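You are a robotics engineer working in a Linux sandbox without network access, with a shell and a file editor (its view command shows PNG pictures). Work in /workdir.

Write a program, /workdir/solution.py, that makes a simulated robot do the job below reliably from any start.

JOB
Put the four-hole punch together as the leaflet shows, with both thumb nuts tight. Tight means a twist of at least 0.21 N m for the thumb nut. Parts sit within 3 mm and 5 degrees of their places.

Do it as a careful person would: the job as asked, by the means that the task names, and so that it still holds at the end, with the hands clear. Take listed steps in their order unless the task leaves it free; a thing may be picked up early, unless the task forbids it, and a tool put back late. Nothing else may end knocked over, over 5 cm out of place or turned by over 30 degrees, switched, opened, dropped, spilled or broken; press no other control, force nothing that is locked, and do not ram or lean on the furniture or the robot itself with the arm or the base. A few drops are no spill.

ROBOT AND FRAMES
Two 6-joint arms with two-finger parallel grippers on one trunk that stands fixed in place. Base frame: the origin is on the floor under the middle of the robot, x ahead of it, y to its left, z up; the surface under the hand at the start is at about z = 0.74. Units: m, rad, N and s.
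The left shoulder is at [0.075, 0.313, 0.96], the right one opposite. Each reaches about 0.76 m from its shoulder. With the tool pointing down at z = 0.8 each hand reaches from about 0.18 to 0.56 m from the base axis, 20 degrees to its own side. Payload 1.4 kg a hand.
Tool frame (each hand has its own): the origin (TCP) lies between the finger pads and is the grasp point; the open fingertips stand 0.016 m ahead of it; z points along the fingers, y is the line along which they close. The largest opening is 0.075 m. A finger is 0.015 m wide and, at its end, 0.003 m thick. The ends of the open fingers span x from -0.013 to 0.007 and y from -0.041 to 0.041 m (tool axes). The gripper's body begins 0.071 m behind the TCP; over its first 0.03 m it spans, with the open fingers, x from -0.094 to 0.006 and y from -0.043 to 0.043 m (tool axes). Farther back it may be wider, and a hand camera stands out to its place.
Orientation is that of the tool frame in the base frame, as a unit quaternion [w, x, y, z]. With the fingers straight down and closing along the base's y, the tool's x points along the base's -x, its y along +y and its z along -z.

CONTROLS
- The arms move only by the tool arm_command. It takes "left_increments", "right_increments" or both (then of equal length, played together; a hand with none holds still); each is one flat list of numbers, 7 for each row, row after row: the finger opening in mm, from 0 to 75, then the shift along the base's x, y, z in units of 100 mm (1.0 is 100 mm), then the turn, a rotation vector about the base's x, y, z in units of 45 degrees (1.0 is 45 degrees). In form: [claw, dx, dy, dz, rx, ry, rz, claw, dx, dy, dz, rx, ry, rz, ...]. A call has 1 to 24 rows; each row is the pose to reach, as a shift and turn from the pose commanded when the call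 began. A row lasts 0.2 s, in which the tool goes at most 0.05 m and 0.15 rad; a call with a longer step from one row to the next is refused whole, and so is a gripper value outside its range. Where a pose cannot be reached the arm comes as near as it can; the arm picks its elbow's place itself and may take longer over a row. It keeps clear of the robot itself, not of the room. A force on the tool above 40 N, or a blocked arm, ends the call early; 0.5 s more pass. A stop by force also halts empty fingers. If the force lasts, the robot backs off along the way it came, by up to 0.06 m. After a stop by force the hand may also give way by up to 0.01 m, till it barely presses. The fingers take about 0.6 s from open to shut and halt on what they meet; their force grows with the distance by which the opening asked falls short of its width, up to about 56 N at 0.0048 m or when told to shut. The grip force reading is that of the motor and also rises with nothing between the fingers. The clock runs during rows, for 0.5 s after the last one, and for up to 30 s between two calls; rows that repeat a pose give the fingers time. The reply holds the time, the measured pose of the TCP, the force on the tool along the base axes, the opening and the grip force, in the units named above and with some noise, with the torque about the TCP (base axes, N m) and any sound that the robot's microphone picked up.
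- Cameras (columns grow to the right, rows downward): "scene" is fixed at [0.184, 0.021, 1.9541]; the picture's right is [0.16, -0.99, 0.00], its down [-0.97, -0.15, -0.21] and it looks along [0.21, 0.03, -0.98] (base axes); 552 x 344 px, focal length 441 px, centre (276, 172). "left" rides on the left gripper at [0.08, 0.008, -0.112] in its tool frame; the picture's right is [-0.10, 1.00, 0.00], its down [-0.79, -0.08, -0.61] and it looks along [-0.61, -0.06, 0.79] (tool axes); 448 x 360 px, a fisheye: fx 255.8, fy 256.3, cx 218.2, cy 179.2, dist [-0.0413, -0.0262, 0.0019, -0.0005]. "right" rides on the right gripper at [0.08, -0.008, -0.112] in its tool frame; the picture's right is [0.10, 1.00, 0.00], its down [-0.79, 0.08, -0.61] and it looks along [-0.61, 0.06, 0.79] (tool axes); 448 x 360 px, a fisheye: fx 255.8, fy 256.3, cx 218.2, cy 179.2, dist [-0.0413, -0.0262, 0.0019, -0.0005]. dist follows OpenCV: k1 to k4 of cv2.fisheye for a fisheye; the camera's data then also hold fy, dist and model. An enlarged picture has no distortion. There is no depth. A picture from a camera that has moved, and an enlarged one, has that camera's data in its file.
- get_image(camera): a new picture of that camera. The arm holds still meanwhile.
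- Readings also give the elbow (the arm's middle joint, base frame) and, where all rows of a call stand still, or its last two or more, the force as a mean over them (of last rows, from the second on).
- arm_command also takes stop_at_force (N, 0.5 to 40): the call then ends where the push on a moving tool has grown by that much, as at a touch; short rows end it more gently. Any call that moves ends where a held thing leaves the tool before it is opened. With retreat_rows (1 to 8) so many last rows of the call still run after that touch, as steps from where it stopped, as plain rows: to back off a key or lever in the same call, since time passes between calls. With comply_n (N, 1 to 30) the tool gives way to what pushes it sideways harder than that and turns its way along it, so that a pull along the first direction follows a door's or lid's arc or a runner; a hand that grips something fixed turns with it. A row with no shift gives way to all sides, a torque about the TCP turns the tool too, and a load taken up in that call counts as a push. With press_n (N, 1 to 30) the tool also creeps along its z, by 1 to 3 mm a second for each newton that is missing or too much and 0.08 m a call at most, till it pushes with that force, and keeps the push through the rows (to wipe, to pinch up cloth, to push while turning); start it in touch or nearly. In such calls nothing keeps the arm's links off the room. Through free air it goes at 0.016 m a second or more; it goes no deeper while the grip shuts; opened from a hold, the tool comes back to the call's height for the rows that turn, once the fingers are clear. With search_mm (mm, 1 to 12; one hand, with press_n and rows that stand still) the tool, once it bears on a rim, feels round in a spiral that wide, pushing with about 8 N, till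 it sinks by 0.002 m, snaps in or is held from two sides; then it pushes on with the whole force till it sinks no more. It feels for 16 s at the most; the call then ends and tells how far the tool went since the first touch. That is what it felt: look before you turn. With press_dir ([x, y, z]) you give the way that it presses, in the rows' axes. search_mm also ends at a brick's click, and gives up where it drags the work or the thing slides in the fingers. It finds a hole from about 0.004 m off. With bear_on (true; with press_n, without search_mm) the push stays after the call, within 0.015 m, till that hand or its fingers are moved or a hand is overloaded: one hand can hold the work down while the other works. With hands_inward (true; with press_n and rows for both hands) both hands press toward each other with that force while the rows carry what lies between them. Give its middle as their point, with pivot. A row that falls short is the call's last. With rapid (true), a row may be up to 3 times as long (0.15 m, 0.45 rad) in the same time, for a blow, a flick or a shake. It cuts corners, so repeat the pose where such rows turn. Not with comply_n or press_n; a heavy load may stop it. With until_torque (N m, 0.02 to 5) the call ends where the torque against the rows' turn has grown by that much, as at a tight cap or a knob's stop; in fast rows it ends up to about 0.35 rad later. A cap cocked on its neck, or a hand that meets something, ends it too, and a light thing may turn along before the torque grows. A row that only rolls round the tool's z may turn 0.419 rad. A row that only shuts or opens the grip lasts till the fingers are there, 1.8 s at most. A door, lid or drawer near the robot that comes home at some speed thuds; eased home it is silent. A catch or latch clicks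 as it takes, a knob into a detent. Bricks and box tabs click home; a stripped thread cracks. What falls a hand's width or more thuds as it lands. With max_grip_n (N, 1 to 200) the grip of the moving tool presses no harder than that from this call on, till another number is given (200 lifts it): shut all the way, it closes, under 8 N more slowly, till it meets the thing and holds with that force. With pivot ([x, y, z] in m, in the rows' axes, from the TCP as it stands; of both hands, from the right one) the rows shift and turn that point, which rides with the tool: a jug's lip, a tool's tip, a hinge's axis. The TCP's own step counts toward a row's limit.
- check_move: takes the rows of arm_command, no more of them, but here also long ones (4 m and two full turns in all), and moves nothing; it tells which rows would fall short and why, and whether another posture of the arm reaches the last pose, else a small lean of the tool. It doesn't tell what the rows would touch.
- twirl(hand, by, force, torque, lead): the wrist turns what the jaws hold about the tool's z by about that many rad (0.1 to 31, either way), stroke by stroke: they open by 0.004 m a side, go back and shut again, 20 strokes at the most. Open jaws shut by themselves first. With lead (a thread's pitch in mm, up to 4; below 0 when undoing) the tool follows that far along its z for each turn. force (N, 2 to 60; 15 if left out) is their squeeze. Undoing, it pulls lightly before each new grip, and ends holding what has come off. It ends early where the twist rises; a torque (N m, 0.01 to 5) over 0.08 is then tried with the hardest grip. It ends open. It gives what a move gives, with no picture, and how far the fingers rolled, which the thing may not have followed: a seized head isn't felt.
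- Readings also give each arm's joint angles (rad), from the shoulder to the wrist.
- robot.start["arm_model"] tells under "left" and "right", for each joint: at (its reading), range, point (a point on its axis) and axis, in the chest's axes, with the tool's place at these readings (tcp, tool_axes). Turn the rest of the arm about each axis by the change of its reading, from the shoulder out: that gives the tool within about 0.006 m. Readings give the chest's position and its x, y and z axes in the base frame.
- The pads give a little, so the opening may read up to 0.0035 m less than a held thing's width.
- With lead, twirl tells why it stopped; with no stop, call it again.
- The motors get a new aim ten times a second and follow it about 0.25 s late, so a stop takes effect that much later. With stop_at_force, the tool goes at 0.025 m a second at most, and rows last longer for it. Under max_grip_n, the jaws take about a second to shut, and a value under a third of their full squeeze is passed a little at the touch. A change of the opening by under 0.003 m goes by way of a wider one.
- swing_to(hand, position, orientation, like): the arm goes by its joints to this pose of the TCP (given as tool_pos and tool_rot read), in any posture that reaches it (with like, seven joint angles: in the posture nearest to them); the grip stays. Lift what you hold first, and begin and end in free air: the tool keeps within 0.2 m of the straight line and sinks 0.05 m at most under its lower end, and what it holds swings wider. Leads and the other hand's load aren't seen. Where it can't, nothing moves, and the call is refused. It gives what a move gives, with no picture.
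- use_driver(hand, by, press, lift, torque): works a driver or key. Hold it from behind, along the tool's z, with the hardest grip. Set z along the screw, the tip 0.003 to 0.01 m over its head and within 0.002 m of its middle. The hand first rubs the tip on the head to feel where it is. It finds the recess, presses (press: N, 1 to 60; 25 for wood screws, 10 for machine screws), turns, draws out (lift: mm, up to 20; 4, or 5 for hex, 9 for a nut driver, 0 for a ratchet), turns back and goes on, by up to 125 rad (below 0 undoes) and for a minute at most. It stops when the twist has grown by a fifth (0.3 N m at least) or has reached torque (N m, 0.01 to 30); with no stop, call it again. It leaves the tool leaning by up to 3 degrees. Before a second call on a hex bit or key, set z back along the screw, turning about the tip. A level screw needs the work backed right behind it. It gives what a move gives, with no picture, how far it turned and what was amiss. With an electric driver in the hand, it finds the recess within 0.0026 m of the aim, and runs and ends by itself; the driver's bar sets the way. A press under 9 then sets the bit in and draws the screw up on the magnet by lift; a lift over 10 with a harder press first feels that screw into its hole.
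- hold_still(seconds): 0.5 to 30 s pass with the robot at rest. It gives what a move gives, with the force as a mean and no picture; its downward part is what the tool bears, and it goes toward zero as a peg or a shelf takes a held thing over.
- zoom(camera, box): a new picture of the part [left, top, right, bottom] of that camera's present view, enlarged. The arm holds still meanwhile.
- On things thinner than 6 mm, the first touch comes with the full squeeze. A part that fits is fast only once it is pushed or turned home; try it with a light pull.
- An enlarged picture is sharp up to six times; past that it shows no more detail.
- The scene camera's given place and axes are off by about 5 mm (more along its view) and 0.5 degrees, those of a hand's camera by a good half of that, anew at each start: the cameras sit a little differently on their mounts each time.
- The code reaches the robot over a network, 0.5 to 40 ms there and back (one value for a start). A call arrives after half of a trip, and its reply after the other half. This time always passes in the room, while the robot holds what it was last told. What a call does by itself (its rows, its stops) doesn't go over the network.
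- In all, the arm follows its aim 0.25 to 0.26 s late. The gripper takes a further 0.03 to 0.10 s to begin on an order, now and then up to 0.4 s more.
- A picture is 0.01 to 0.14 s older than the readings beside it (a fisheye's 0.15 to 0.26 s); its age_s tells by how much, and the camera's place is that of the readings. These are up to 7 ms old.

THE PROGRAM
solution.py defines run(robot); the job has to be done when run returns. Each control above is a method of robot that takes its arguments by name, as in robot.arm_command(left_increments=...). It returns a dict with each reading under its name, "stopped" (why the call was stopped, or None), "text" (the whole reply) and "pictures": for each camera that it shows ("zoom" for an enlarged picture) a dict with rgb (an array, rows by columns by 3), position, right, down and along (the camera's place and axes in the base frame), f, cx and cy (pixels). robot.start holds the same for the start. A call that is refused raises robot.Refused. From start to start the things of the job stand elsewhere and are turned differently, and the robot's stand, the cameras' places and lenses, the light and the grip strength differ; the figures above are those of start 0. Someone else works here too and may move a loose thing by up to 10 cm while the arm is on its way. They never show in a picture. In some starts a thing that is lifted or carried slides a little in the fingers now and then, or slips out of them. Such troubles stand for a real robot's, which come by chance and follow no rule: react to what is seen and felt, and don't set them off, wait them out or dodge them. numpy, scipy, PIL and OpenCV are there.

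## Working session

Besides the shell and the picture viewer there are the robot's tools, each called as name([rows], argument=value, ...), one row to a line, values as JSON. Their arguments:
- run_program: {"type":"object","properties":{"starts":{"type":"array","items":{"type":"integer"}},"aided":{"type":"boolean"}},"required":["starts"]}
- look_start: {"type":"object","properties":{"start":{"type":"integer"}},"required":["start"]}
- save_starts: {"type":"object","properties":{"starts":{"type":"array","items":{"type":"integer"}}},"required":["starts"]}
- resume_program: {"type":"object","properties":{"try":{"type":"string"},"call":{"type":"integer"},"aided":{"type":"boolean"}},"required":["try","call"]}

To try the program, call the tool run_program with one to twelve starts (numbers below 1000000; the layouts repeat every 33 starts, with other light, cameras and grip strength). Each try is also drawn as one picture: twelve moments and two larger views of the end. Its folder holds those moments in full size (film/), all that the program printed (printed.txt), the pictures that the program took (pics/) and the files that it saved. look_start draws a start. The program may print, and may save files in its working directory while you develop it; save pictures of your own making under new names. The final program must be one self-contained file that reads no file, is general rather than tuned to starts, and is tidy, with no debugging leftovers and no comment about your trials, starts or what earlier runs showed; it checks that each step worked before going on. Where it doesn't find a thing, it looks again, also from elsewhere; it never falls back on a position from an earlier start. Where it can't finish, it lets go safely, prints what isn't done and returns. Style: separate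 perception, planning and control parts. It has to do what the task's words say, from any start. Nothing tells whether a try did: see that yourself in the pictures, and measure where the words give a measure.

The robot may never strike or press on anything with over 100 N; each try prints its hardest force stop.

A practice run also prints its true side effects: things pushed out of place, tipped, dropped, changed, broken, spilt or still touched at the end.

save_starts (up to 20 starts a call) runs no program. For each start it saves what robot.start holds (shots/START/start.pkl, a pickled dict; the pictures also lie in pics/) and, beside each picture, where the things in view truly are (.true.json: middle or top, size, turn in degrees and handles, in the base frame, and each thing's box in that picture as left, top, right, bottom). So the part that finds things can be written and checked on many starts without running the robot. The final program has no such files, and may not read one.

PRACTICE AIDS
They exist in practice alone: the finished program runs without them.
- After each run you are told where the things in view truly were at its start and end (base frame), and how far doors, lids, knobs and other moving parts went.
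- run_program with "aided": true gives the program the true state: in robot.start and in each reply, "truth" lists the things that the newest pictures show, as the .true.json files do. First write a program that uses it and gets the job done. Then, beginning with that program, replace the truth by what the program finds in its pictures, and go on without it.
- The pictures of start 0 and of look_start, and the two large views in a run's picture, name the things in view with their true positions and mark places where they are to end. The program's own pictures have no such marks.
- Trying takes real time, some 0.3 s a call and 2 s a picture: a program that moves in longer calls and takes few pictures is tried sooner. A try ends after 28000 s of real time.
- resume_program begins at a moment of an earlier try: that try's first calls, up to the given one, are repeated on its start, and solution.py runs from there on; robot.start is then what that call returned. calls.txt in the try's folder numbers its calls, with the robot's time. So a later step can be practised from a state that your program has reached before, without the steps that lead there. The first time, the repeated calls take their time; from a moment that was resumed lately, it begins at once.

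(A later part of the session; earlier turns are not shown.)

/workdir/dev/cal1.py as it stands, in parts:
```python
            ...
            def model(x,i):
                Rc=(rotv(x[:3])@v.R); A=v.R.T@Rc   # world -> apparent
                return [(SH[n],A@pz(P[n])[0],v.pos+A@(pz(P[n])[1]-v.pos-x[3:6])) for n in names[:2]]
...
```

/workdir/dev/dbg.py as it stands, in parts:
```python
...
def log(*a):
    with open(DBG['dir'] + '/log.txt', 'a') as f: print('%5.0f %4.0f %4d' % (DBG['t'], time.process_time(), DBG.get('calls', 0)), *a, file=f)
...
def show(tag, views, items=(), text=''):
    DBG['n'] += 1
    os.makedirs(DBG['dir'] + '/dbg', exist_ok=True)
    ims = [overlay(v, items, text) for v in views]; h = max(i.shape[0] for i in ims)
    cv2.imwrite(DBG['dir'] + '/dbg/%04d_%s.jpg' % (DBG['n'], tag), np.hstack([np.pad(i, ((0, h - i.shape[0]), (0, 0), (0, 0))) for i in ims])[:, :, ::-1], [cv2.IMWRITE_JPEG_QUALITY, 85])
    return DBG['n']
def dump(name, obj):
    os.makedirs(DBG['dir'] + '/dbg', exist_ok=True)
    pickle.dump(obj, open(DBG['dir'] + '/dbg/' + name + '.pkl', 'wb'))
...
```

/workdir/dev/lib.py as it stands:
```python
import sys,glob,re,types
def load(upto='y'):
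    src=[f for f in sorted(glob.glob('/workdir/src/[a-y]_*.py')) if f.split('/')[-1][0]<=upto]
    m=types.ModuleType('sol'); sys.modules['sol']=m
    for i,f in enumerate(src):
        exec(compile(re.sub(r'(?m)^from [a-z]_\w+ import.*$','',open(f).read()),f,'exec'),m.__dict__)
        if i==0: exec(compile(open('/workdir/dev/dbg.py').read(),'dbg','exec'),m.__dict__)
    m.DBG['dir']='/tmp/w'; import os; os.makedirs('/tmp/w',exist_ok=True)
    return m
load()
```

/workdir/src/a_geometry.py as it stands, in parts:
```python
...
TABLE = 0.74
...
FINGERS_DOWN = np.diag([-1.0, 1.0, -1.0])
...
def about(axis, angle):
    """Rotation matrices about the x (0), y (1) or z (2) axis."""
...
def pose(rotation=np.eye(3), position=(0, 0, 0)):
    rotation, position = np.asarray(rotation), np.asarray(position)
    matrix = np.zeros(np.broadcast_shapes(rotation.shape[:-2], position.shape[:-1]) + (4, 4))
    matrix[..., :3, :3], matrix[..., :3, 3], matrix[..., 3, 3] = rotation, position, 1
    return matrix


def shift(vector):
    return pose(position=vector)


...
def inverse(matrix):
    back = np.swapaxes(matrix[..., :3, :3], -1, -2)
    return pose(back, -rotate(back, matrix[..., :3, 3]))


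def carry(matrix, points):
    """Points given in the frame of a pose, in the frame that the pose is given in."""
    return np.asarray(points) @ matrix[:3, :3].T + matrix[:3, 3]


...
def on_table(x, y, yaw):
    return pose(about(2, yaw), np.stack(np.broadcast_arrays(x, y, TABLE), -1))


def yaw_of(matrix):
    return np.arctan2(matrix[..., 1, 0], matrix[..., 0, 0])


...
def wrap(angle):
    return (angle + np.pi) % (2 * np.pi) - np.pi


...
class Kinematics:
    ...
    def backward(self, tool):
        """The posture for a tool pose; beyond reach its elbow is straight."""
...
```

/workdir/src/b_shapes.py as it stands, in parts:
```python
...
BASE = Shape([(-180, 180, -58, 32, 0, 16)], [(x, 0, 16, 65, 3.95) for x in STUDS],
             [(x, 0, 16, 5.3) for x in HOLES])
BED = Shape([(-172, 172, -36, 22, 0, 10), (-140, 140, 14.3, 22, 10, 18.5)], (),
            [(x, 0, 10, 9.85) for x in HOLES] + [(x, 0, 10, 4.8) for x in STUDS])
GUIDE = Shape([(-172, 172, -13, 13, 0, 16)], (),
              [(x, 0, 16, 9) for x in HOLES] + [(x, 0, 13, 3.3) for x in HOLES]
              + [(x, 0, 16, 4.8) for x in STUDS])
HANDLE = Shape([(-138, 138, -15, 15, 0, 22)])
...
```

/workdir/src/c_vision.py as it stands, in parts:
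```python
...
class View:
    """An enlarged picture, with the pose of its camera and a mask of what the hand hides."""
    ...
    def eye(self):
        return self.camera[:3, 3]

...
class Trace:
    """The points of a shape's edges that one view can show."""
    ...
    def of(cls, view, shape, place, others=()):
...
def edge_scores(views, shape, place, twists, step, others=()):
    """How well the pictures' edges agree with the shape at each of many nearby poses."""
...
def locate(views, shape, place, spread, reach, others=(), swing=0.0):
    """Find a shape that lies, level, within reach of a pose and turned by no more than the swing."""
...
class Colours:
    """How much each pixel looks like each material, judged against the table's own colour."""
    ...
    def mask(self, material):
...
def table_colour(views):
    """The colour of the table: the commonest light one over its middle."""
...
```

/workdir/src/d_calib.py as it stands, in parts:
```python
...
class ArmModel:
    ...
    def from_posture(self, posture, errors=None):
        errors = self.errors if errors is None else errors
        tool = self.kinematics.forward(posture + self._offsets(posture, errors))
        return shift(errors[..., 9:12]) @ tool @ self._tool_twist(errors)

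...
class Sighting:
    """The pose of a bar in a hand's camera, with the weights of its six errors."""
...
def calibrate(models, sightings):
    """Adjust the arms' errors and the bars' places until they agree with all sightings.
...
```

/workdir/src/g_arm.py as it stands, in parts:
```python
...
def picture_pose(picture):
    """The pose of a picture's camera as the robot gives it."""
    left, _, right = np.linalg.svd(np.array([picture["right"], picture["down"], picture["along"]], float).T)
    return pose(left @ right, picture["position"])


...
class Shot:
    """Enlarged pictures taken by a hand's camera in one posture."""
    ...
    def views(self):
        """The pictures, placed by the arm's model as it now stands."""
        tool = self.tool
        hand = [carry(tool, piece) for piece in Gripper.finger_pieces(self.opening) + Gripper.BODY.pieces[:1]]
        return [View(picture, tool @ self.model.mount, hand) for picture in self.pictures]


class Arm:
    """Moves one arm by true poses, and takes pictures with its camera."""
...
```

View /tmp/w/s0.png

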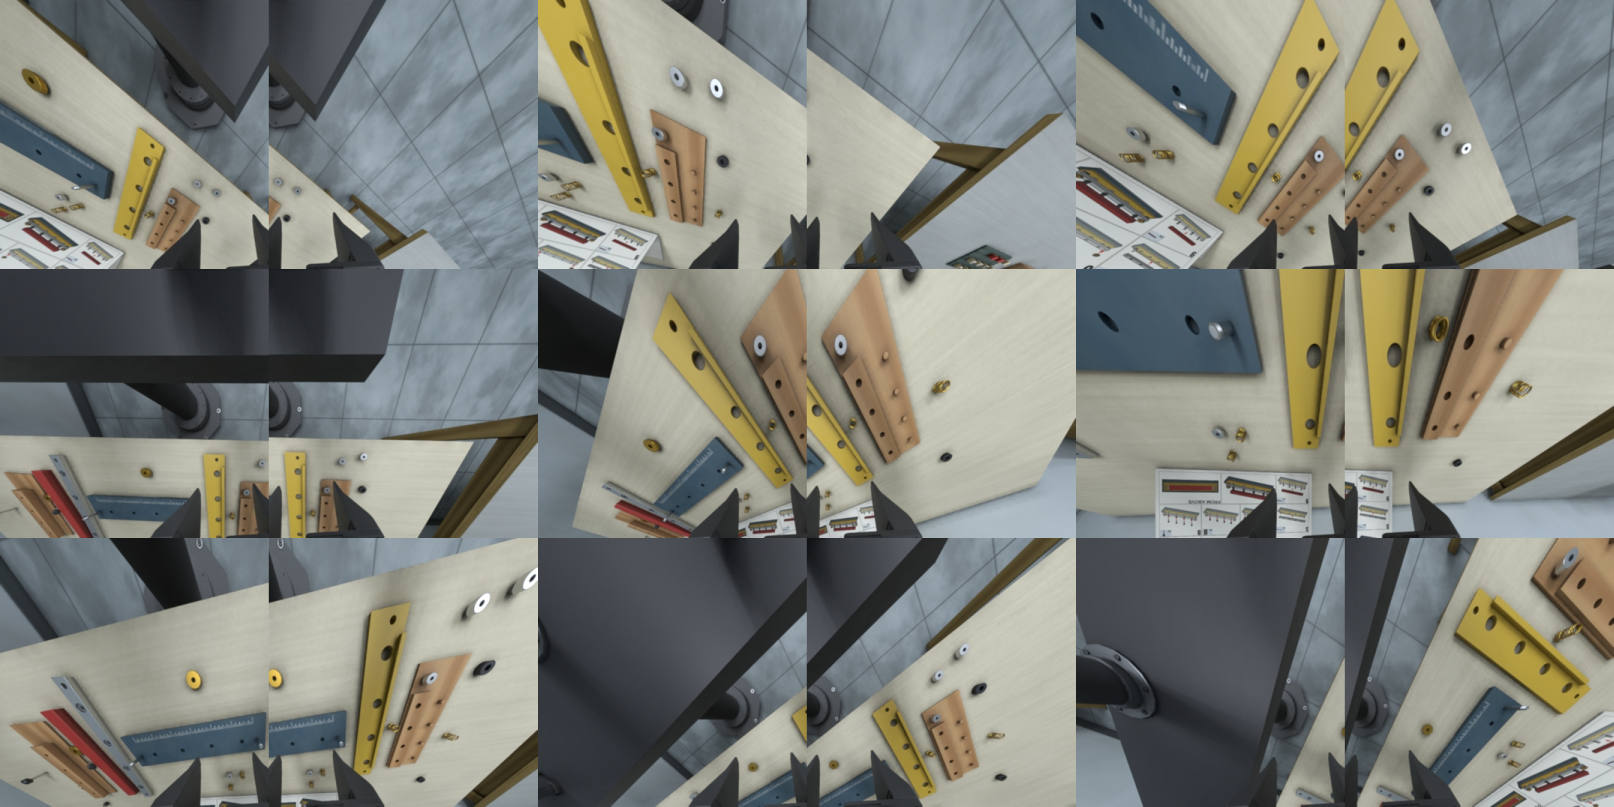

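View /tmp/w/s1.png

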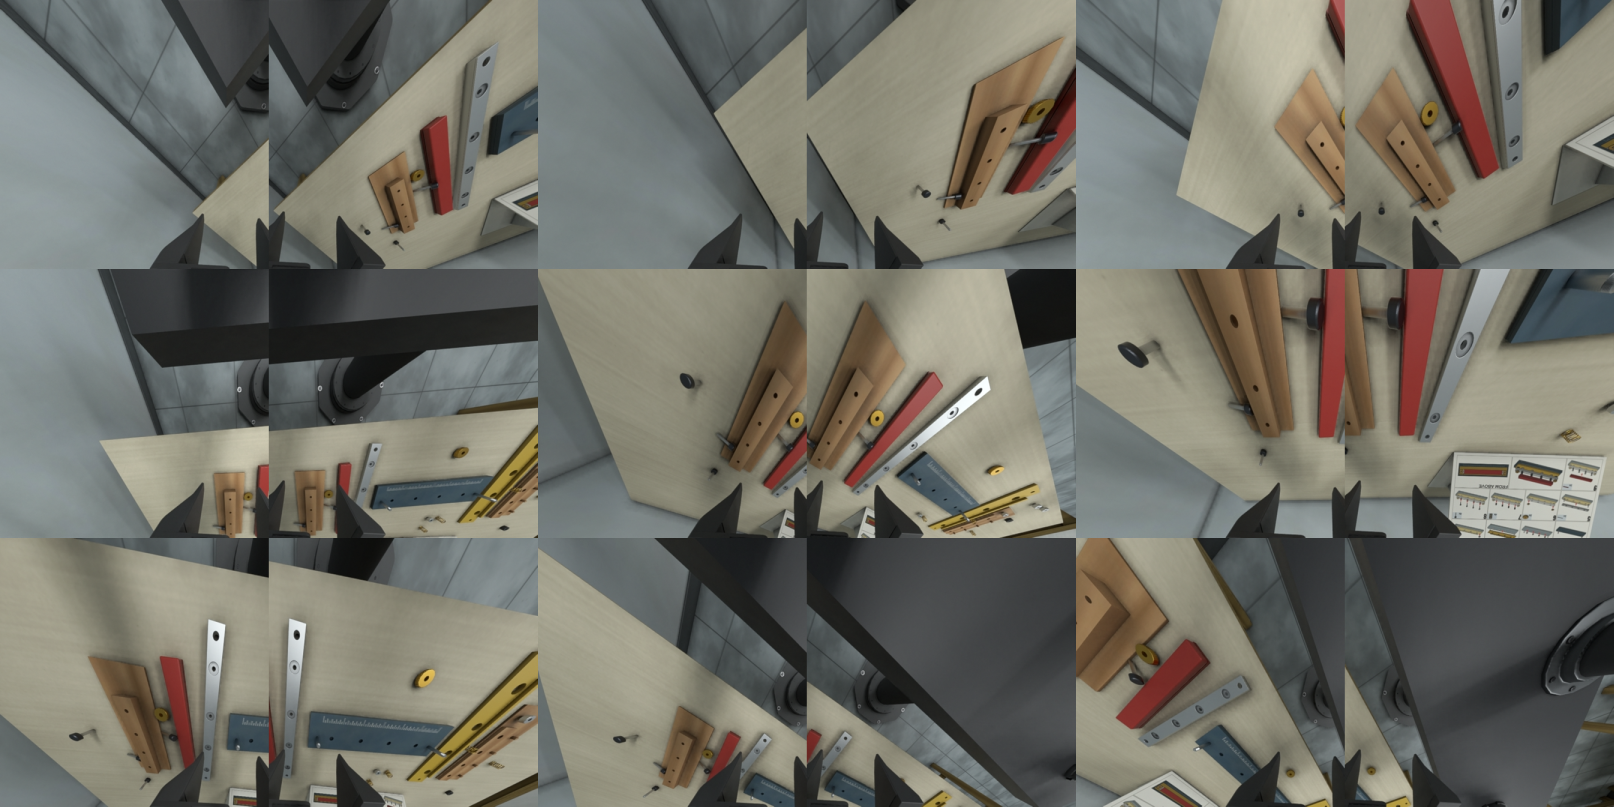

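```bash
cd /workdir && cat > /tmp/v2.py <<'E'
import sys; sys.path.insert(0,'/workdir/dev')
import lib; from sol import *
import pickle,glob
np.set_printoptions(precision=3)
D=pickle.load(open('/workdir/runs/013_start0/dbg/survey.pkl','rb'))
for s in D['shots'][:9]:
    print(s[0],s[1][:3,3],s[1][:3,2])
    for p in s[3]: print('   ',{k:np.round(v,3) for k,v in p.items() if k!='rgb'})
for p in D['scene']: print({k:np.round(v,3) for k,v in p.items() if k!='rgb'})
for s in D['fingers']: print(s[2],{k:np.round(v,3) for k,v in s[3][0].items() if k!='rgb'})
E
python3 /tmp/v2.py | cut -c1-330 | head -40; cat runs/013_start0/log.txt | head
```

```text
left [0.271 0.515 0.931] [-0.062 -0.068 -0.996]
    {'position': array([0.216, 0.469, 1.05 ]), 'right': array([-0.649,  0.761, -0.01 ]), 'down': array([0.638, 0.551, 0.538]), 'along': array([ 0.415,  0.343, -0.843]), 'f': np.float64(178.5), 'cx': np.float64(382.6), 'cy': np.float64(382.6), 'age_s': np.float64(0.181)}
    {'position': array([0.216, 0.469, 1.05 ]), 'right': array([-0.649,  0.761, -0.01 ]), 'down': array([0.638, 0.551, 0.538]), 'along': array([ 0.415,  0.343, -0.843]), 'f': np.float64(176.6), 'cx': np.float64(69.0), 'cy': np.float64(378.6), 'age_s': np.float64(0.177)}
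left [0.39  0.608 0.912] [ 0.092  0.057 -0.994]
    {'position': array([0.307, 0.565, 1.014]), 'right': array([-0.442,  0.897,  0.011]), 'down': array([0.649, 0.312, 0.694]), 'along': array([ 0.619,  0.314, -0.72 ]), 'f': np.float64(178.5), 'cx': np.float64(382.6), 'cy': np.float64(382.6), 'age_s': np.float64(0.196)}
    {'position': array([0.307, 0.565, 1.014]), 'right': array([-0.442,  0.897,  0.011]), 'down': array([0.649, 0.312, 0.694]), 'along': array([ 0.619,  0.314, -0.72 ]), 'f': np.float64(176.6), 'cx': np.float64(69.0), 'cy': np.float64(378.6), 'age_s': np.float64(0.193)}
left [0.463 0.42  0.896] [-0.005 -0.004 -1.   ]
    {'position': array([0.407, 0.362, 1.009]), 'right': array([-0.713,  0.702, -0.   ]), 'down': array([0.556, 0.565, 0.609]), 'along': array([ 0.427,  0.434, -0.793]), 'f': np.float64(178.5), 'cx': np.float64(382.6), 'cy': np.float64(382.6), 'age_s': np.float64(0.193)}
    {'position': array([0.407, 0.362, 1.009]), 'right': array([-0.713,  0.702, -0.   ]), 'down': array([0.556, 0.565, 0.609]), 'along': array([ 0.427,  0.434, -0.793]), 'f': np.float64(176.6), 'cx': np.float64(69.0), 'cy': np.float64(378.6), 'age_s': np.float64(0.189)}
left [0.327 0.339 0.928] [-0.205 -0.036 -0.978]
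    {'position': array([0.271, 0.338, 1.054]), 'right': array([-0.059,  0.998, -0.022]), 'down': array([0.898, 0.063, 0.436]), 'along': array([ 0.437,  0.006, -0.9  ]), 'f': np.float64(178.5), 'cx': np.float64(382.6), 'cy': np.float64(382.6), 'age_s': np.float64(0.172)}
    {'position': array([0.271, 0.338, 1.054]), 'right': array([-0.059,  0.998, -0.022]), 'down': array([0.898, 0.063, 0.436]), 'along': array([ 0.437,  0.006, -0.9  ]), 'f': np.float64(176.6), 'cx': np.float64(69.0), 'cy': np.float64(378.6), 'age_s': np.float64(0.169)}
left [0.512 0.301 0.922] [ 0.103 -0.042 -0.994]
    {'position': array([0.434, 0.35 , 1.024]), 'right': array([0.556, 0.831, 0.023]), 'down': array([ 0.589, -0.414,  0.694]), 'along': array([ 0.586, -0.373, -0.72 ]), 'f': np.float64(178.5), 'cx': np.float64(382.6), 'cy': np.float64(382.6), 'age_s': np.float64(0.181)}
    {'position': array([0.434, 0.35 , 1.024]), 'right': array([0.556, 0.831, 0.023]), 'down': array([ 0.589, -0.414,  0.694]), 'along': array([ 0.586, -0.373, -0.72 ]), 'f': np.float64(176.6), 'cx': np.float64(69.0), 'cy': np.float64(378.6), 'age_s': np.float64(0.177)}
left [0.589 0.274 0.908] [ 0.425  0.064 -0.903]
    {'position': array([0.469, 0.263, 0.975]), 'right': array([-0.064,  0.997,  0.042]), 'down': array([ 0.453, -0.008,  0.892]), 'along': array([ 0.889,  0.076, -0.451]), 'f': np.float64(178.5), 'cx': np.float64(382.6), 'cy': np.float64(382.6), 'age_s': np.float64(0.178)}
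    {'position': array([0.469, 0.263, 0.975]), 'right': array([-0.064,  0.997,  0.042]), 'down': array([ 0.453, -0.008,  0.892]), 'along': array([ 0.889,  0.076, -0.451]), 'f': np.float64(176.6), 'cx': np.float64(69.0), 'cy': np.float64(378.6), 'age_s': np.float64(0.174)}
left [0.445 0.133 0.906] [-0.006  0.002 -1.   ]
    {'position': array([0.365, 0.14 , 1.019]), 'right': array([0.106, 0.994, 0.001]), 'down': array([ 0.789, -0.085,  0.608]), 'along': array([ 0.605, -0.064, -0.794]), 'f': np.float64(178.5), 'cx': np.float64(382.6), 'cy': np.float64(382.6), 'age_s': np.float64(0.168)}
    {'position': array([0.365, 0.14 , 1.019]), 'right': array([0.106, 0.994, 0.001]), 'down': array([ 0.789, -0.085,  0.608]), 'along': array([ 0.605, -0.064, -0.794]), 'f': np.float64(176.6), 'cx': np.float64(69.0), 'cy': np.float64(378.6), 'age_s': np.float64(0.198)}
left [0.296 0.171 0.929] [-0.186  0.1   -0.977]
    {'position': array([0.251, 0.203, 1.055]), 'right': array([ 0.554,  0.832, -0.02 ]), 'down': array([ 0.755, -0.492,  0.433]), 'along': array([ 0.35 , -0.255, -0.901]), 'f': np.float64(178.5), 'cx': np.float64(382.6), 'cy': np.float64(382.6), 'age_s': np.float64(0.197)}
    {'position': array([0.251, 0.203, 1.055]), 'right': array([ 0.554,  0.832, -0.02 ]), 'down': array([ 0.755, -0.492,  0.433]), 'along': array([ 0.35 , -0.255, -0.901]), 'f': np.float64(176.6), 'cx': np.float64(69.0), 'cy': np.float64(378.6), 'age_s': np.float64(0.184)}
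left [0.236 0.02  0.931] [-0.079  0.118 -0.99 ]
    {'position': array([0.209, 0.077, 1.053]), 'right': array([ 0.889,  0.458, -0.017]), 'down': array([ 0.406, -0.77 ,  0.493]), 'along': array([ 0.213, -0.445, -0.87 ]), 'f': np.float64(178.5), 'cx': np.float64(382.6), 'cy': np.float64(382.6), 'age_s': np.float64(0.184)}
    {'position': array([0.209, 0.077, 1.053]), 'right': array([ 0.889,  0.458, -0.017]), 'down': array([ 0.406, -0.77 ,  0.493]), 'along': array([ 0.213, -0.445, -0.87 ]), 'f': np.float64(176.6), 'cx': np.float64(69.0), 'cy': np.float64(378.6), 'age_s': np.float64(0.17)}
{'position': array([0.184, 0.021, 1.954]), 'right': array([ 0.157, -0.988,  0.   ]), 'down': array([-0.965, -0.154, -0.212]), 'along': array([ 0.209,  0.033, -0.977]), 'f': np.float64(440.8), 'cx': np.float64(276.0), 'cy': np.float64(172.0), 'age_s': np.float64(0.085)}
{'position': array([0.184, 0.021, 1.954]), 'right': array([ 0.157, -0.988,  0.   ]), 'down': array([-0.965, -0.154, -0.212]), 'along': array([ 0.209,  0.033, -0.977]), 'f': np.float64(440.8), 'cx': np.float64(276.0), 'cy': np.float64(172.0), 'age_s': np.float64(0.038)}
0.0602 {'position': array([0.307, 0.565, 1.014]), 'right': array([-0.444,  0.896,  0.012]), 'down': array([0.65 , 0.312, 0.692]), 'along': array([ 0.617,  0.315, -0.722]), 'f': np.float64(650.8), 'cx': np.float64(220.6), 'cy': np.float64(249.9), 'age_s': np.float64(0.182)}
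0.025 {'position': array([0.307, 0.565, 1.012]), 'right': array([-0.442,  0.897,  0.01 ]), 'down': array([0.654, 0.314, 0.688]), 'along': array([ 0.614,  0.311, -0.725]), 'f': np.float64(1102.4), 'cx': np.float64(219.1), 'cy': np.float64(263.4), 'age_s': np.float64(0.17)}
0.0599 {'position': array([ 0.307, -0.566,  1.012]), 'right': array([ 0.439,  0.898, -0.01 ]), 'down': array([ 0.658, -0.313,  0.685]), 'along': array([ 0.612, -0.307, -0.728]), 'f': np.float64(647.2), 'cx': np.float64(227.8), 'cy': np.float64(248.8), 'age_s': np.float64(0.198)}
0.0251 {'position': array([ 0.308, -0.566,  1.014]), 'right': array([ 0.439,  0.899, -0.011]), 'down': array([ 0.657, -0.312,  0.687]), 'along': array([ 0.614, -0.308, -0.727]), 'f': np.float64(1095.2), 'cx': np.float64(229.9), 'cy': np.float64(262.0), 'age_s': np.float64(0.187)}
   11    1   17 skip 2 [ 0.4  1.2 -1.   1.3  0.   0. ]
   23    1   41 skip 9 [-0.5  1.2 -1.   1.5 -0.1 -0.5]
   23    1   41 skip 10 [-0.9  1.   0.4  1.4  0.   0.3]
   35    1   59 skip 2 [-0.4  1.2 -1.   1.3 -0.  -0. ]
   48    1   83 skip 9 [0.5 1.1 0.  1.4 0.1 0.5]
   48    1   83 skip 10 [ 0.9  1.   0.4  1.4 -0.  -0.3]
```

```bash
cd /workdir && ls runs/013_start0/pics | head -8; ls runs/013_start0/pics | wc -l; head -12 runs/013_start0/calls.txt | cut -c1-200; cat > /tmp/v3.py <<'E'
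import sys; sys.path.insert(0,'/workdir/dev')
import lib; from sol import *
import pickle,glob
rows=[]
PAL=dict(table=(230,230,200),blue=(0,0,255),yellow=(255,255,0),red=(255,0,0),wood=(200,120,40),steel=(0,255,255),black=(0,0,0))
for s in (1,2,3,6,8,13,15,16):
    D=pickle.load(open(f'/workdir/runs/013_start{s}/dbg/survey.pkl','rb'))
    row=[]
    for side,k in(('left',0),('right',1)):
        S=[x for x in D['shots'] if x[0]==side]
        V=[View(p,picture_pose(p)) for x in S for p in x[3]]
        t=table_colour(V); print(s,side,t)
        v=V[4+k]; c=Colours(v,t); im=np.full_like(v.rgb,128)
        for n,col in PAL.items(): im[c.mask(n)]=col
        row+=[v.rgb,im]
    rows.append(np.hstack(row))
im=np.hstack([np.vstack(rows[:4]),np.vstack(rows[4:])])
cv2.imwrite('/tmp/w/a.png',cv2.resize(im,None,fx=.5,fy=.5,interpolation=cv2.INTER_AREA)[:,:,::-1])
E
python3 /tmp/v3.py
```

```text
000_left.json
000_left.png
000_right.json
000_right.png
000_scene.json
000_scene.png
003_zoom.json
003_zoom.png
90
1 1.2 s swing_to
2 3.2 s swing_to
3 3.2 s zoom
4 3.3 s zoom
5 4.4 s swing_to
6 5.4 s hold_still
7 5.5 s zoom
8 5.5 s zoom
9 6.7 s swing_to
10 7.7 s hold_still
11 7.7 s zoom
12 7.8 s zoom
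1 left [147. 151. 137.]
1 right [170. 158. 137.]
2 left [167. 167. 149.]
2 right [151. 146. 130.]
3 left [166. 159. 137.]
3 right [187. 181. 158.]
6 left [141. 130. 112.]
6 right [138. 137. 119.]
8 left [174. 165. 146.]
8 right [174. 166. 149.]
13 left [165. 162. 145.]
13 right [151. 153. 147.]
15 left [186. 183. 164.]
15 right [176. 171. 154.]
16 left [216. 207. 185.]
16 right [193. 182. 160.]
```

View /tmp/w/a.png

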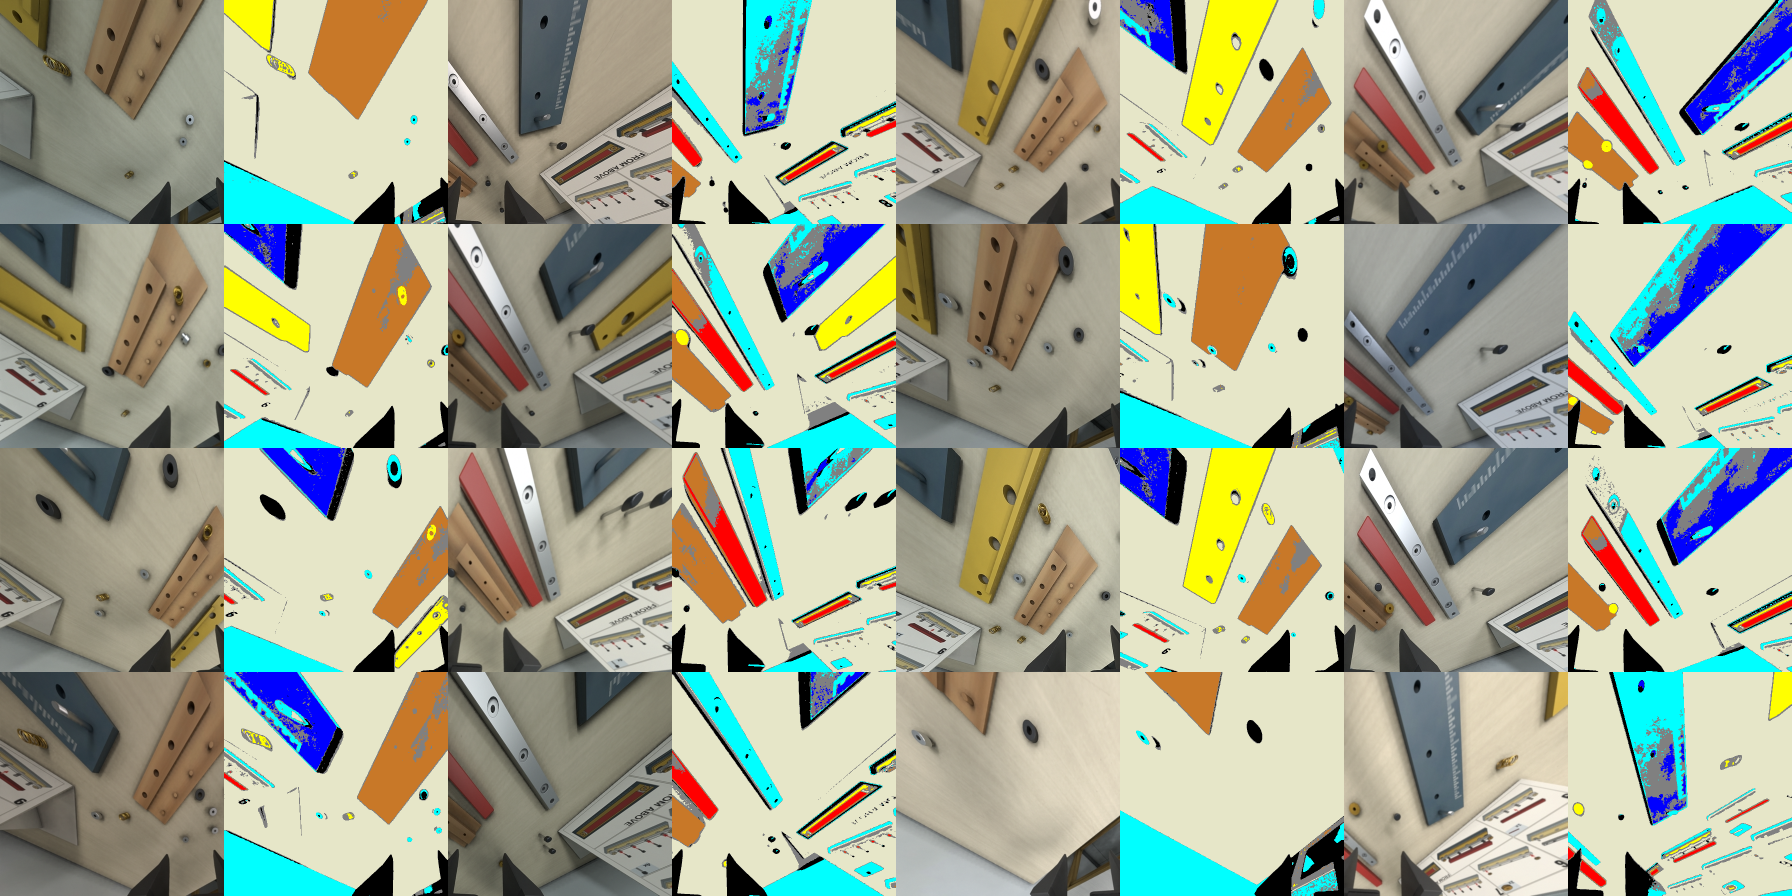

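```bash
cd /workdir && cat > dev/boot.py <<'E'
import sys; sys.path.insert(0,'/workdir/dev')
import lib; from sol import *
import pickle,glob,time
class FakeRobot:
    def __init__(s,st): s.start=st
def load(s,run='013'):
    D=pickle.load(open(f'/workdir/runs/{run}_start{s}/dbg/survey.pkl','rb'))
    arms={side:Arm(FakeRobot(D['start']),side) for side in('left','right')}
    shots={side:[Shot(a.model,a.kinematics.backward(x[1]),x[2],x[3]) for x in D['shots'] if x[0]==side] for side,a in arms.items()}
    T={}
    for t in D['start']['truth']+[t for x in D['shots'] for tr in x[4] for t in tr]: T[(t['name'],tuple(np.round(t['centre'],2)))]=t
    return D,arms,shots,list(T.values())
NAMES=['none','table','blue','yellow','red','wood','steel','black']
def labels(view,table):
    tone=np.log((cv2.GaussianBlur(view.rgb,(0,0),0.7).astype(np.float32)+6)/np.float32(table+6))
    warm,red,light=tone[...,0]-tone[...,2],tone[...,0]-tone[...,1],tone.mean(2)
    L=np.ones(warm.shape,np.uint8)
    L[(warm<-0.15)]=6
    L[(light<-0.85)&(np.abs(warm+.2)<.35)]=7
    L[(warm<-0.38)&(red<-0.15)&(light<-.25)]=2
    L[(warm>.3)&(red>.12)]=5
    L[(warm>.6)&(red<.3*warm)]=3
    L[(red>.45)&(red>.7*warm)]=4
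    L[view.masked]=0
    return L
class Mosaic:
    CORNER=np.array([0.14,-0.78]); SIZE=np.array([0.64,1.56])
    def __init__(s,cell): s.cell=cell; s.shape=tuple(np.round(s.SIZE/cell).astype(int))
    def warp(s,image,view,camera,height):
        plane=np.array([[0,s.cell,s.CORNER[0]],[s.cell,0,s.CORNER[1]],[0,0,TABLE+height],[0,0,1]])
        lens=np.array([[view.focal,0,view.centre[0]],[0,view.focal,view.centre[1]],[0,0,1]])
        return cv2.warpPerspective(image,lens@inverse(camera)[:3]@plane,s.shape[::-1],flags=cv2.WARP_INVERSE_MAP|cv2.INTER_NEAREST)
BITS=(np.uint64(1)<<(np.arange(8,dtype=np.uint64)*np.uint64(8)))
def counts(m,items,height):
    acc=np.zeros(m.shape,np.uint64)
    for v,L,cam in items: acc+=BITS[m.warp(L,v,cam,height)]
    return acc.view(np.uint8).reshape(m.shape+(8,))
def rough(model,shots,table):
    m=Mosaic(0.006); items=[(s,v,labels(v,table)) for s in shots for v in s.views()]
    middle=pose(FINGERS_DOWN,[0.42,0.6*model.kinematics.shoulder[1],0.85]); q=model.kinematics.backward(middle)
    def errs(w):
        e=np.zeros(18); e[3:6]=w; e[9:12]=middle[:3,3]-model.from_posture(q,e)[:3,3]; return e
    def score(w):
        e=errs(w); c=counts(m,[(v,L,model.from_posture(s.posture,e)@model.mount) for s,v,L in items],0.012).astype(np.float32)
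        n=c[...,1:].sum(2); k=c[...,2:6]
        return (k*(k-1)).sum()/((n-1)*k.sum(2)).sum()
    w=np.zeros(3)
    for axis,step,n in((0,.03,6),(1,.02,4),(2,.02,4),(0,.012,3),(1,.01,2),(2,.01,2)):
        tr=w+np.outer(np.arange(-n,n+1)*step,np.eye(3)[axis]); sc=[score(t) for t in tr]; w=tr[np.argmax(sc)]
    model.errors=errs(w); return w,max(sc),[(v,L,model.from_posture(s.posture)@model.mount) for s,v,L in items]
def findbar(m,share,L,W):
    best=(-1,); n=int(0.2/m.cell); a,b=np.meshgrid(*[np.arange(-n,n+1)*m.cell]*2,indexing='ij')
    for yaw in np.radians(np.arange(0,180,3)):
        u=abs(a*np.cos(yaw)+b*np.sin(yaw))-L/2; w=abs(-a*np.sin(yaw)+b*np.cos(yaw))-W/2; d=np.maximum(u,w); i=d<0; e=(d<.014)&~i
        r=cv2.filter2D(share,-1,(i/i.sum()-0.7*e/e.sum()).astype(np.float32),borderType=cv2.BORDER_CONSTANT); k=r.argmax()
        if r.flat[k]>best[0]: best=(r.flat[k],*(m.CORNER+np.array(np.unravel_index(k,r.shape))*m.cell),yaw)
    return np.array(best)
PAL=np.array([(128,128,128),(230,230,200),(0,0,255),(255,255,0),(255,0,0),(200,120,40),(0,255,255),(0,0,0)],np.float32)
if __name__=='__main__':
    ims=[]
    for s in (0,1,2,3,6,8,13,15,16,18):
        t0=time.time(); D,arms,shots,T=load(s); items=[]
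        for side,a in arms.items():
            table=table_colour([v for x in shots[side] for v in x.views()]); w,sc,it=rough(a.model,shots[side],table); items+=it
            print(s,side,w*1000,'%.2f'%sc,end=' | ')
        m=Mosaic(0.004); c=counts(m,items,0.012).astype(np.float32); n=c[...,1:].sum(2)+1e-3
        print('%.1fs'%(time.time()-t0))
        for name,k,L,W in(('punch base',2,.36,.09),('paper bed',3,.344,.058),('press bar',4,.276,.031),('guide bar',6,.344,.026)):
            b=findbar(m,c[...,k]/n,L,W); t=[t for t in T if t['name']==name]
            print('    ',name,'%.2f'%b[0],(b[1:3]-t[0]['centre'][:2])*1000 if t else None,'%.0f'%np.degrees(wrap(2*(b[3]-np.radians(t[0]['yaw'])))/2) if t else '',end='')
        print('  %.1fs'%(time.time()-t0))
        ims.append(((c[...,1:]/n[...,None])@PAL[1:]).astype(np.uint8)[::-1,::-1])
    cv2.imwrite('/tmp/w/a.png',np.vstack([np.hstack(ims[i:i+4]+[ims[0]*0]*(4-len(ims[i:i+4]))) for i in range(0,10,4)])[:,:,::-1])
E
OMP_NUM_THREADS=1 python3 dev/boot.py
```

```text
0 left [ 60.   0. -50.] 0.84 | 0 right [-24.  20. -10.] 0.87 | 2.0s
     punch base 0.76 [-5. -6.] 0     paper bed 0.68 [-5. -9.] 0     press bar 0.71 None      guide bar 0.68 None   6.1s
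1 left [48. 10. 50.] 0.76 | 1 right [48. 10. 20.] 0.77 | 1.8s
     punch base 0.61 [-2.  4.] 2     paper bed 0.70 [-5.  4.] -1     press bar 0.77 None      guide bar 0.70 None   5.7s
2 left [ 30.  20. -20.] 0.85 | 2 right [30. 20. 20.] 0.85 | 1.6s
     punch base 0.76 [-4. -1.] -1     paper bed 0.78 [-7.  3.] 0     press bar 0.76 None      guide bar 0.69 None   5.5s
3 left [30. 10. 10.] 0.89 | 3 right [60. 20. 60.] 0.82 | 1.5s
     punch base 0.68 [-2.  2.] 1     paper bed 0.66 [-9. -4.] -1     press bar 0.78 None      guide bar 0.66 None   5.6s
6 left [-12.   0.   0.] 0.83 | 6 right [ 12.  50. -10.] 0.78 | 1.6s
     punch base 0.78 [-2.  1.] 0     paper bed 0.71 [-1.  1.] 0     press bar 0.76 None      guide bar 0.72 [ -81. -509.] -6  5.8s
8 left [ 18. -10.  70.] 0.84 | 8 right [-12.   0. -30.] 0.83 | 1.6s
     punch base 0.75 [-5.  1.] 1     paper bed 0.76 [-4.  4.] 0     press bar 0.76 None      guide bar 0.68 None   5.5s
13 left [-42. -10.  30.] 0.76 | 13 right [  0. -20. -10.] 0.88 | 1.7s
     punch base 0.78 [ 0. -1.] -1     paper bed 0.73 [-3.  7.] -1     press bar 0.73 None      guide bar 0.72 None   5.9s
15 left [144.  30. -20.] 0.83 | 15 right [  0. -20.  10.] 0.88 | 1.9s
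     punch base 0.75 [-1. -3.] -1     paper bed 0.72 [-4. -7.] -1     press bar 0.72 None      guide bar 0.70 None   6.4s
16 left [-36. -40.  40.] 0.71 | 16 right [72. 40. 90.] 0.75 | 1.8s
     punch base 0.66 [-6.  8.] 1     paper bed 0.61 [-4. 12.] -1     press bar 0.68 None      guide bar 0.63 None   5.8s
18 left [  0.  20. -10.] 0.84 | 18 right [ 30. -20.  10.] 0.89 | 1.5s
     punch base 0.81 [-1.  0.] 0     paper bed 0.78 [-5.  1.] 0     press bar 0.87 None      guide bar 0.66 None   5.4s
```

View /tmp/w/a.png

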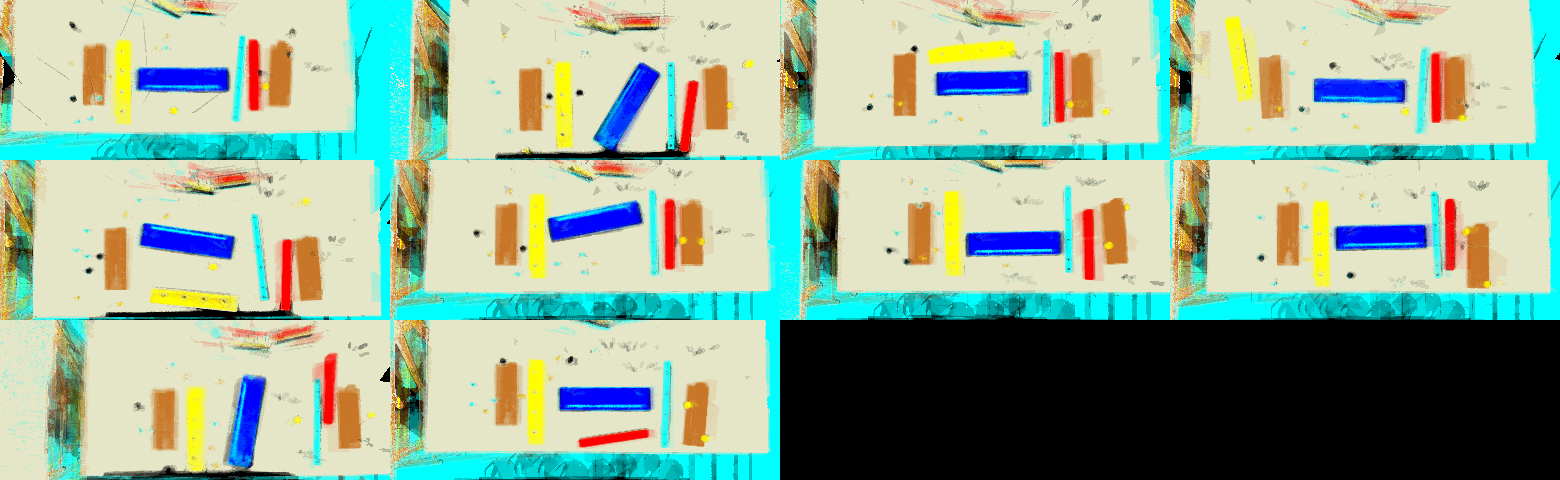

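```bash
cd /workdir && sed -i 's/borderType=cv2.BORDER_CONSTANT); k=r.argmax()/borderType=cv2.BORDER_REPLICATE); k=r.argmax()/' dev/boot.py && cat > dev/boot2.py <<'E'
from boot import *
class Th:
    def __init__(s,name,shape,place): s.name,s.shape,s.place=name,shape,place
def sight(shots,things,reach,swing,tag=None):
    out=[]
    for sh in shots:
        V=sh.views(); items=[]
        for t in things:
            others=[(o.shape,o.place) for o in things if o is not t]
            tr=[Trace.of(v,t.shape,t.place,others) for v in V]
            if sum(x.lengths.sum() for x in tr)<250: continue
            f=locate(V,t.shape,t.place,[.02]*3+[reach]*3,reach,others,swing)
            if f.share>0.4: out.append(Sighting.of(sh.model,sh.posture,t,V[0].camera,f)); out[-1].f=f; out[-1].sh=sh
            items.append((t.shape,f.place))
        if tag: show(tag,V,items)
    return out
def pipeline(s,run='013',verbose=True):
    t0=time.time(); D,arms,shots,T=load(s,run); items=[]; tables={}
    for side,a in arms.items():
        tables[side]=table=table_colour([v for x in shots[side] for v in x.views()]); w,sc,it=rough(a.model,shots[side],table); items+=it
    m=Mosaic(0.005); c=counts(m,items,0.012).astype(np.float32); n=c[...,1:].sum(2)+1e-3; things=[]
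    for name,k,shape in(('punch base',2,BASE),('paper bed',3,BED),('press bar',4,HANDLE),('guide bar',6,GUIDE)):
        box=shape.boxes[0]; b=findbar(m,c[...,k]/n,*np.diff(box)[:2,0]); things.append(Th(name,shape,on_table(*b[1:])@shift([0,-box[1].mean(),0])))
    allshots=shots['left']+shots['right']; models=[a.model for a in arms.values()]
    S=sight(allshots,things,.018,.04); off=calibrate(models,S)
    if verbose: print(s,'r1',len(S),np.percentile(off,[50,80,100]),'%.1fs'%(time.time()-t0),end=' ')
    for t in things[:2]:
        mid=shift([0,t.shape.boxes[0][1].mean(),0]); alt=t.place@mid@pose(about(2,np.pi))@inverse(mid); sc=np.zeros(2)
        for x in S:
            if x.thing is t:
                V=x.sh.views(); own=V[0].camera@x.seen
                sc+=[edge_scores(V,t.shape,p,np.zeros((1,6)),.001)[0] for p in(own,own@inverse(t.place)@alt)]
        if verbose: print('flip %.2f'%(sc[1]/sc[0]),end=' ')
        if sc[1]>sc[0]: t.place=alt
    S=sight(allshots,things,.005,0); off=calibrate(models,S)
    if verbose:
        print('r2',len(S),np.percentile(off,[50,80,100]),'share %.2f'%np.mean([x.f.share for x in S]),'%.1fs'%(time.time()-t0))
        for t in things:
            tt=[x for x in T if x['name']==t.name]
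            if tt: print('     ',t.name,(carry(t.place,[0,t.shape.boxes[0][1].mean(),0])[:2]-tt[0]['centre'][:2])*1e3,'%.1f'%np.degrees(wrap(yaw_of(t.place)-np.radians(tt[0]['yaw']))),end='')
        print()
        for a in arms.values(): print('     ',a.model.errors*1e3)
    return D,arms,shots,T,things,tables,S
if __name__=='__main__':
    for s in map(int,sys.argv[1:]):
        D,arms,shots,T,things,tables,S=pipeline(s)
        pickle.dump(({k:a.model.errors for k,a in arms.items()},{t.name:t.place for t in things},tables),open(f'/tmp/w/cal{s}.pkl','wb'))
E
cd dev; export OMP_NUM_THREADS=1; (python3 boot2.py 0 1 2 3 6 > /tmp/w/o1 & python3 boot2.py 8 13 15 16 18 > /tmp/w/o2; wait); cat /tmp/w/o1 /tmp/w/o2
```

```text
0 r1 53 [3.  5.  9.2] 21.2s flip 1.07 flip 0.68 r2 53 [ 2.5  3.6 11.2] share 0.86 26.7s
      punch base [ 0.7 -3.5] 0.1      paper bed [-0.6 -3.6] -0.1
      [  2.4   0.3  -1.2  44.4  -2.8 -47.4  24.6  16.7  15.9  10.5  -3.7  -1.7   1.6  -4.8  -1.7   2.4   3.6  -1.2]
      [ -2.7  -9.6  -4.  -27.2  17.9  -8.4  44.3  16.1  10.2  -6.4  -6.9  -2.4  -2.5  -1.    2.1   1.5  -2.7  -0.9]
1 r1 46 [ 2.5  3.9 13. ] 17.8s flip 0.84 flip 0.74 r2 46 [ 2.4  3.5 13. ] share 0.90 22.7s
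      punch base [-1.2  2.2] 0.6      paper bed [-3.1  2.6] 0.4
      [-3.5 -5.2 -1.4 37.5  0.2 58.5 21.5  6.2  7.3  6.7  4.1 -8.9 -4.1 -3.1 -0.8  0.3 -0.4  0. ]
      [  3.1 -12.1  -1.1  57.1  11.9  14.6  24.8  15.2  19.8  13.2  -0.3  -9.9   4.   -2.9   0.6   1.2  -1.2  -0.3]
2 r1 54 [ 3.1  6.  13.1] 16.2s flip 1.12 flip 1.07 r2 54 [ 2.3  3.5 12.8] share 0.88 21.2s
      punch base [-2.4 -0.3] -0.1      paper bed [-3.6 -0. ] 0.1
      [ -3.8   7.3  -1.1  22.6  22.1 -25.4   6.5   0.8   3.3   3.8  -3.8  -0.8  -4.3  -2.    1.6  -1.3  -1.6  -0.1]
      [ 3.7  3.  -0.7 27.  11.6  4.3 31.1 12.5 10.4  6.1 -3.  -0.2  1.3 -4.3 -2.  -0.1  2.7 -0.5]
3 r1 34 [ 3.6  6.2 13.4] 13.4s flip 1.12 flip 1.18 r2 37 [2.1 3.7 9.8] share 0.82 17.4s
      punch base [-1.3  1.6] 0.5      paper bed [-4.1  3.5] -0.2
      [ 0.5  4.6 -3.7 20.8 12.   8.9 17.7 10.3 13.7  2.6 -0.  -2.9 -5.4 -0.4  1.1 -1.  -1.7 -0.2]
      [ -0.2  -5.5 -13.8  58.3  29.6  54.7  37.6  21.8  11.4  11.1   0.9  -7.8  -2.4  -9.4   0.2   3.2  -1.7  -1.6]
6 r1 49 [ 2.7  7.  13.6] 18.4s flip 0.88 flip 0.98 r2 49 [2.5 5.4 8.1] share 0.82 24.0s
      punch base [-0.4  0.5] 0.5      paper bed [-0.  -1.5] -179.4      guide bar [ 0.4 -0.2] 0.3
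      [  4.9   0.6 -11.8  -4.9  -1.8  -8.4  16.2  11.8  12.6  -5.2  -2.1  -3.8   2.9  -0.9  -0.7  -0.2   1.2  -0.9]
      [-5.  -5.5 -5.2 12.8 45.9 -1.3 24.4  6.6  6.6  3.8 -4.3 -7.  -2.7 -1.6  0.2  2.3 -0.3 -0.8]
8 r1 53 [ 2.7  4.3 17.1] 20.7s flip 0.87 flip 0.74 r2 53 [ 2.2  3.9 15.8] share 0.87 26.6s
      punch base [2.6 0.3] -0.0      paper bed [1.3 0.9] 0.0
      [-1.4  3.7 -8.8  4.  -0.1 76.6 29.6 16.1 17.1  1.7  3.4  0.3  1.9  3.7 -0.4  1.4 -1.4 -0.4]
      [  2.6  -7.6 -10.1 -14.8   2.9 -31.9  43.9  15.6  12.5  -5.2  -2.4  -3.5   5.6  -1.9   0.9   4.4  -0.4  -0.4]
13 r1 47 [ 2.3  4.4 12.1] 17.5s flip 1.11 flip 0.74 r2 48 [2.  3.3 7.9] share 0.88 22.1s
      punch base [1.6 3.3] -0.0      paper bed [1.6 2.9] -0.4
      [ -2.    3.9 -13.4 -56.2  -9.2  32.3  23.6  14.4   7.7 -15.7   6.3  -1.2  -1.6   3.6   0.1   1.3  -1.   -0.8]
      [  1.5   0.8  -5.1   4.6 -17.1  -6.6  21.8   9.7  16.1   1.    5.6  -2.1   0.   -0.6   0.9   1.1  -1.1  -0.6]
15 r1 53 [2.4 5.1 9.1] 17.4s flip 1.10 flip 0.69 r2 51 [2.3 4.1 7.8] share 0.86 22.6s
      punch base [-2.  -2.9] 0.3      paper bed [-3.  -3.8] 0.0
      [ -6.2  -6.2 -15.4 157.4  34.6 -17.4  28.5  22.1  24.6  28.3  -9.  -19.3   1.7  -2.8   1.    0.3  -1.   -1.6]
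      [  6.6   0.1  -1.2  -1.6 -13.3  10.5  26.3   3.2   7.5  -0.6  -3.   -1.9   5.1  -4.   -0.6   1.1   0.6   0.4]
16 r1 44 [ 2.7  5.1 12.2] 13.9s flip 0.88 flip 0.75 r2 45 [ 2.1  3.6 11.2] share 0.89 18.4s
      punch base [-0.2  5.7] 0.1      paper bed [-0.6  6.2] -0.0
      [  2.   -1.2  -8.5 -41.3 -43.1  59.6  36.1  12.1   5.3 -11.5  13.7   2.5  -1.8  -5.   -1.2   1.5   0.2  -0.3]
      [ -3.1 -11.4  -9.2  79.1  42.2  84.7  25.4  25.2  31.1  17.    2.1 -10.9  -5.2   0.7   0.    0.9  -2.2  -2.1]
18 r1 52 [2.3 5.  8.6] 17.7s flip 1.09 flip 0.71 r2 51 [2.1 3.6 8.7] share 0.85 22.9s
      punch base [-0.9 -0.9] -0.1      paper bed [-1.3  0.7] -0.6
      [-6.4  1.4 -6.3  1.1 23.9 -5.9 23.3 17.8 19.9 -1.9 -0.9 -2.6 -3.   0.2 -0.3  0.4  0.5 -1.2]
      [  6.4   0.7   4.1  18.7 -15.2  10.   23.8  13.3   5.9   6.    1.4  -0.6   4.1  -5.3  -0.2   1.2  -0.   -1. ]
```

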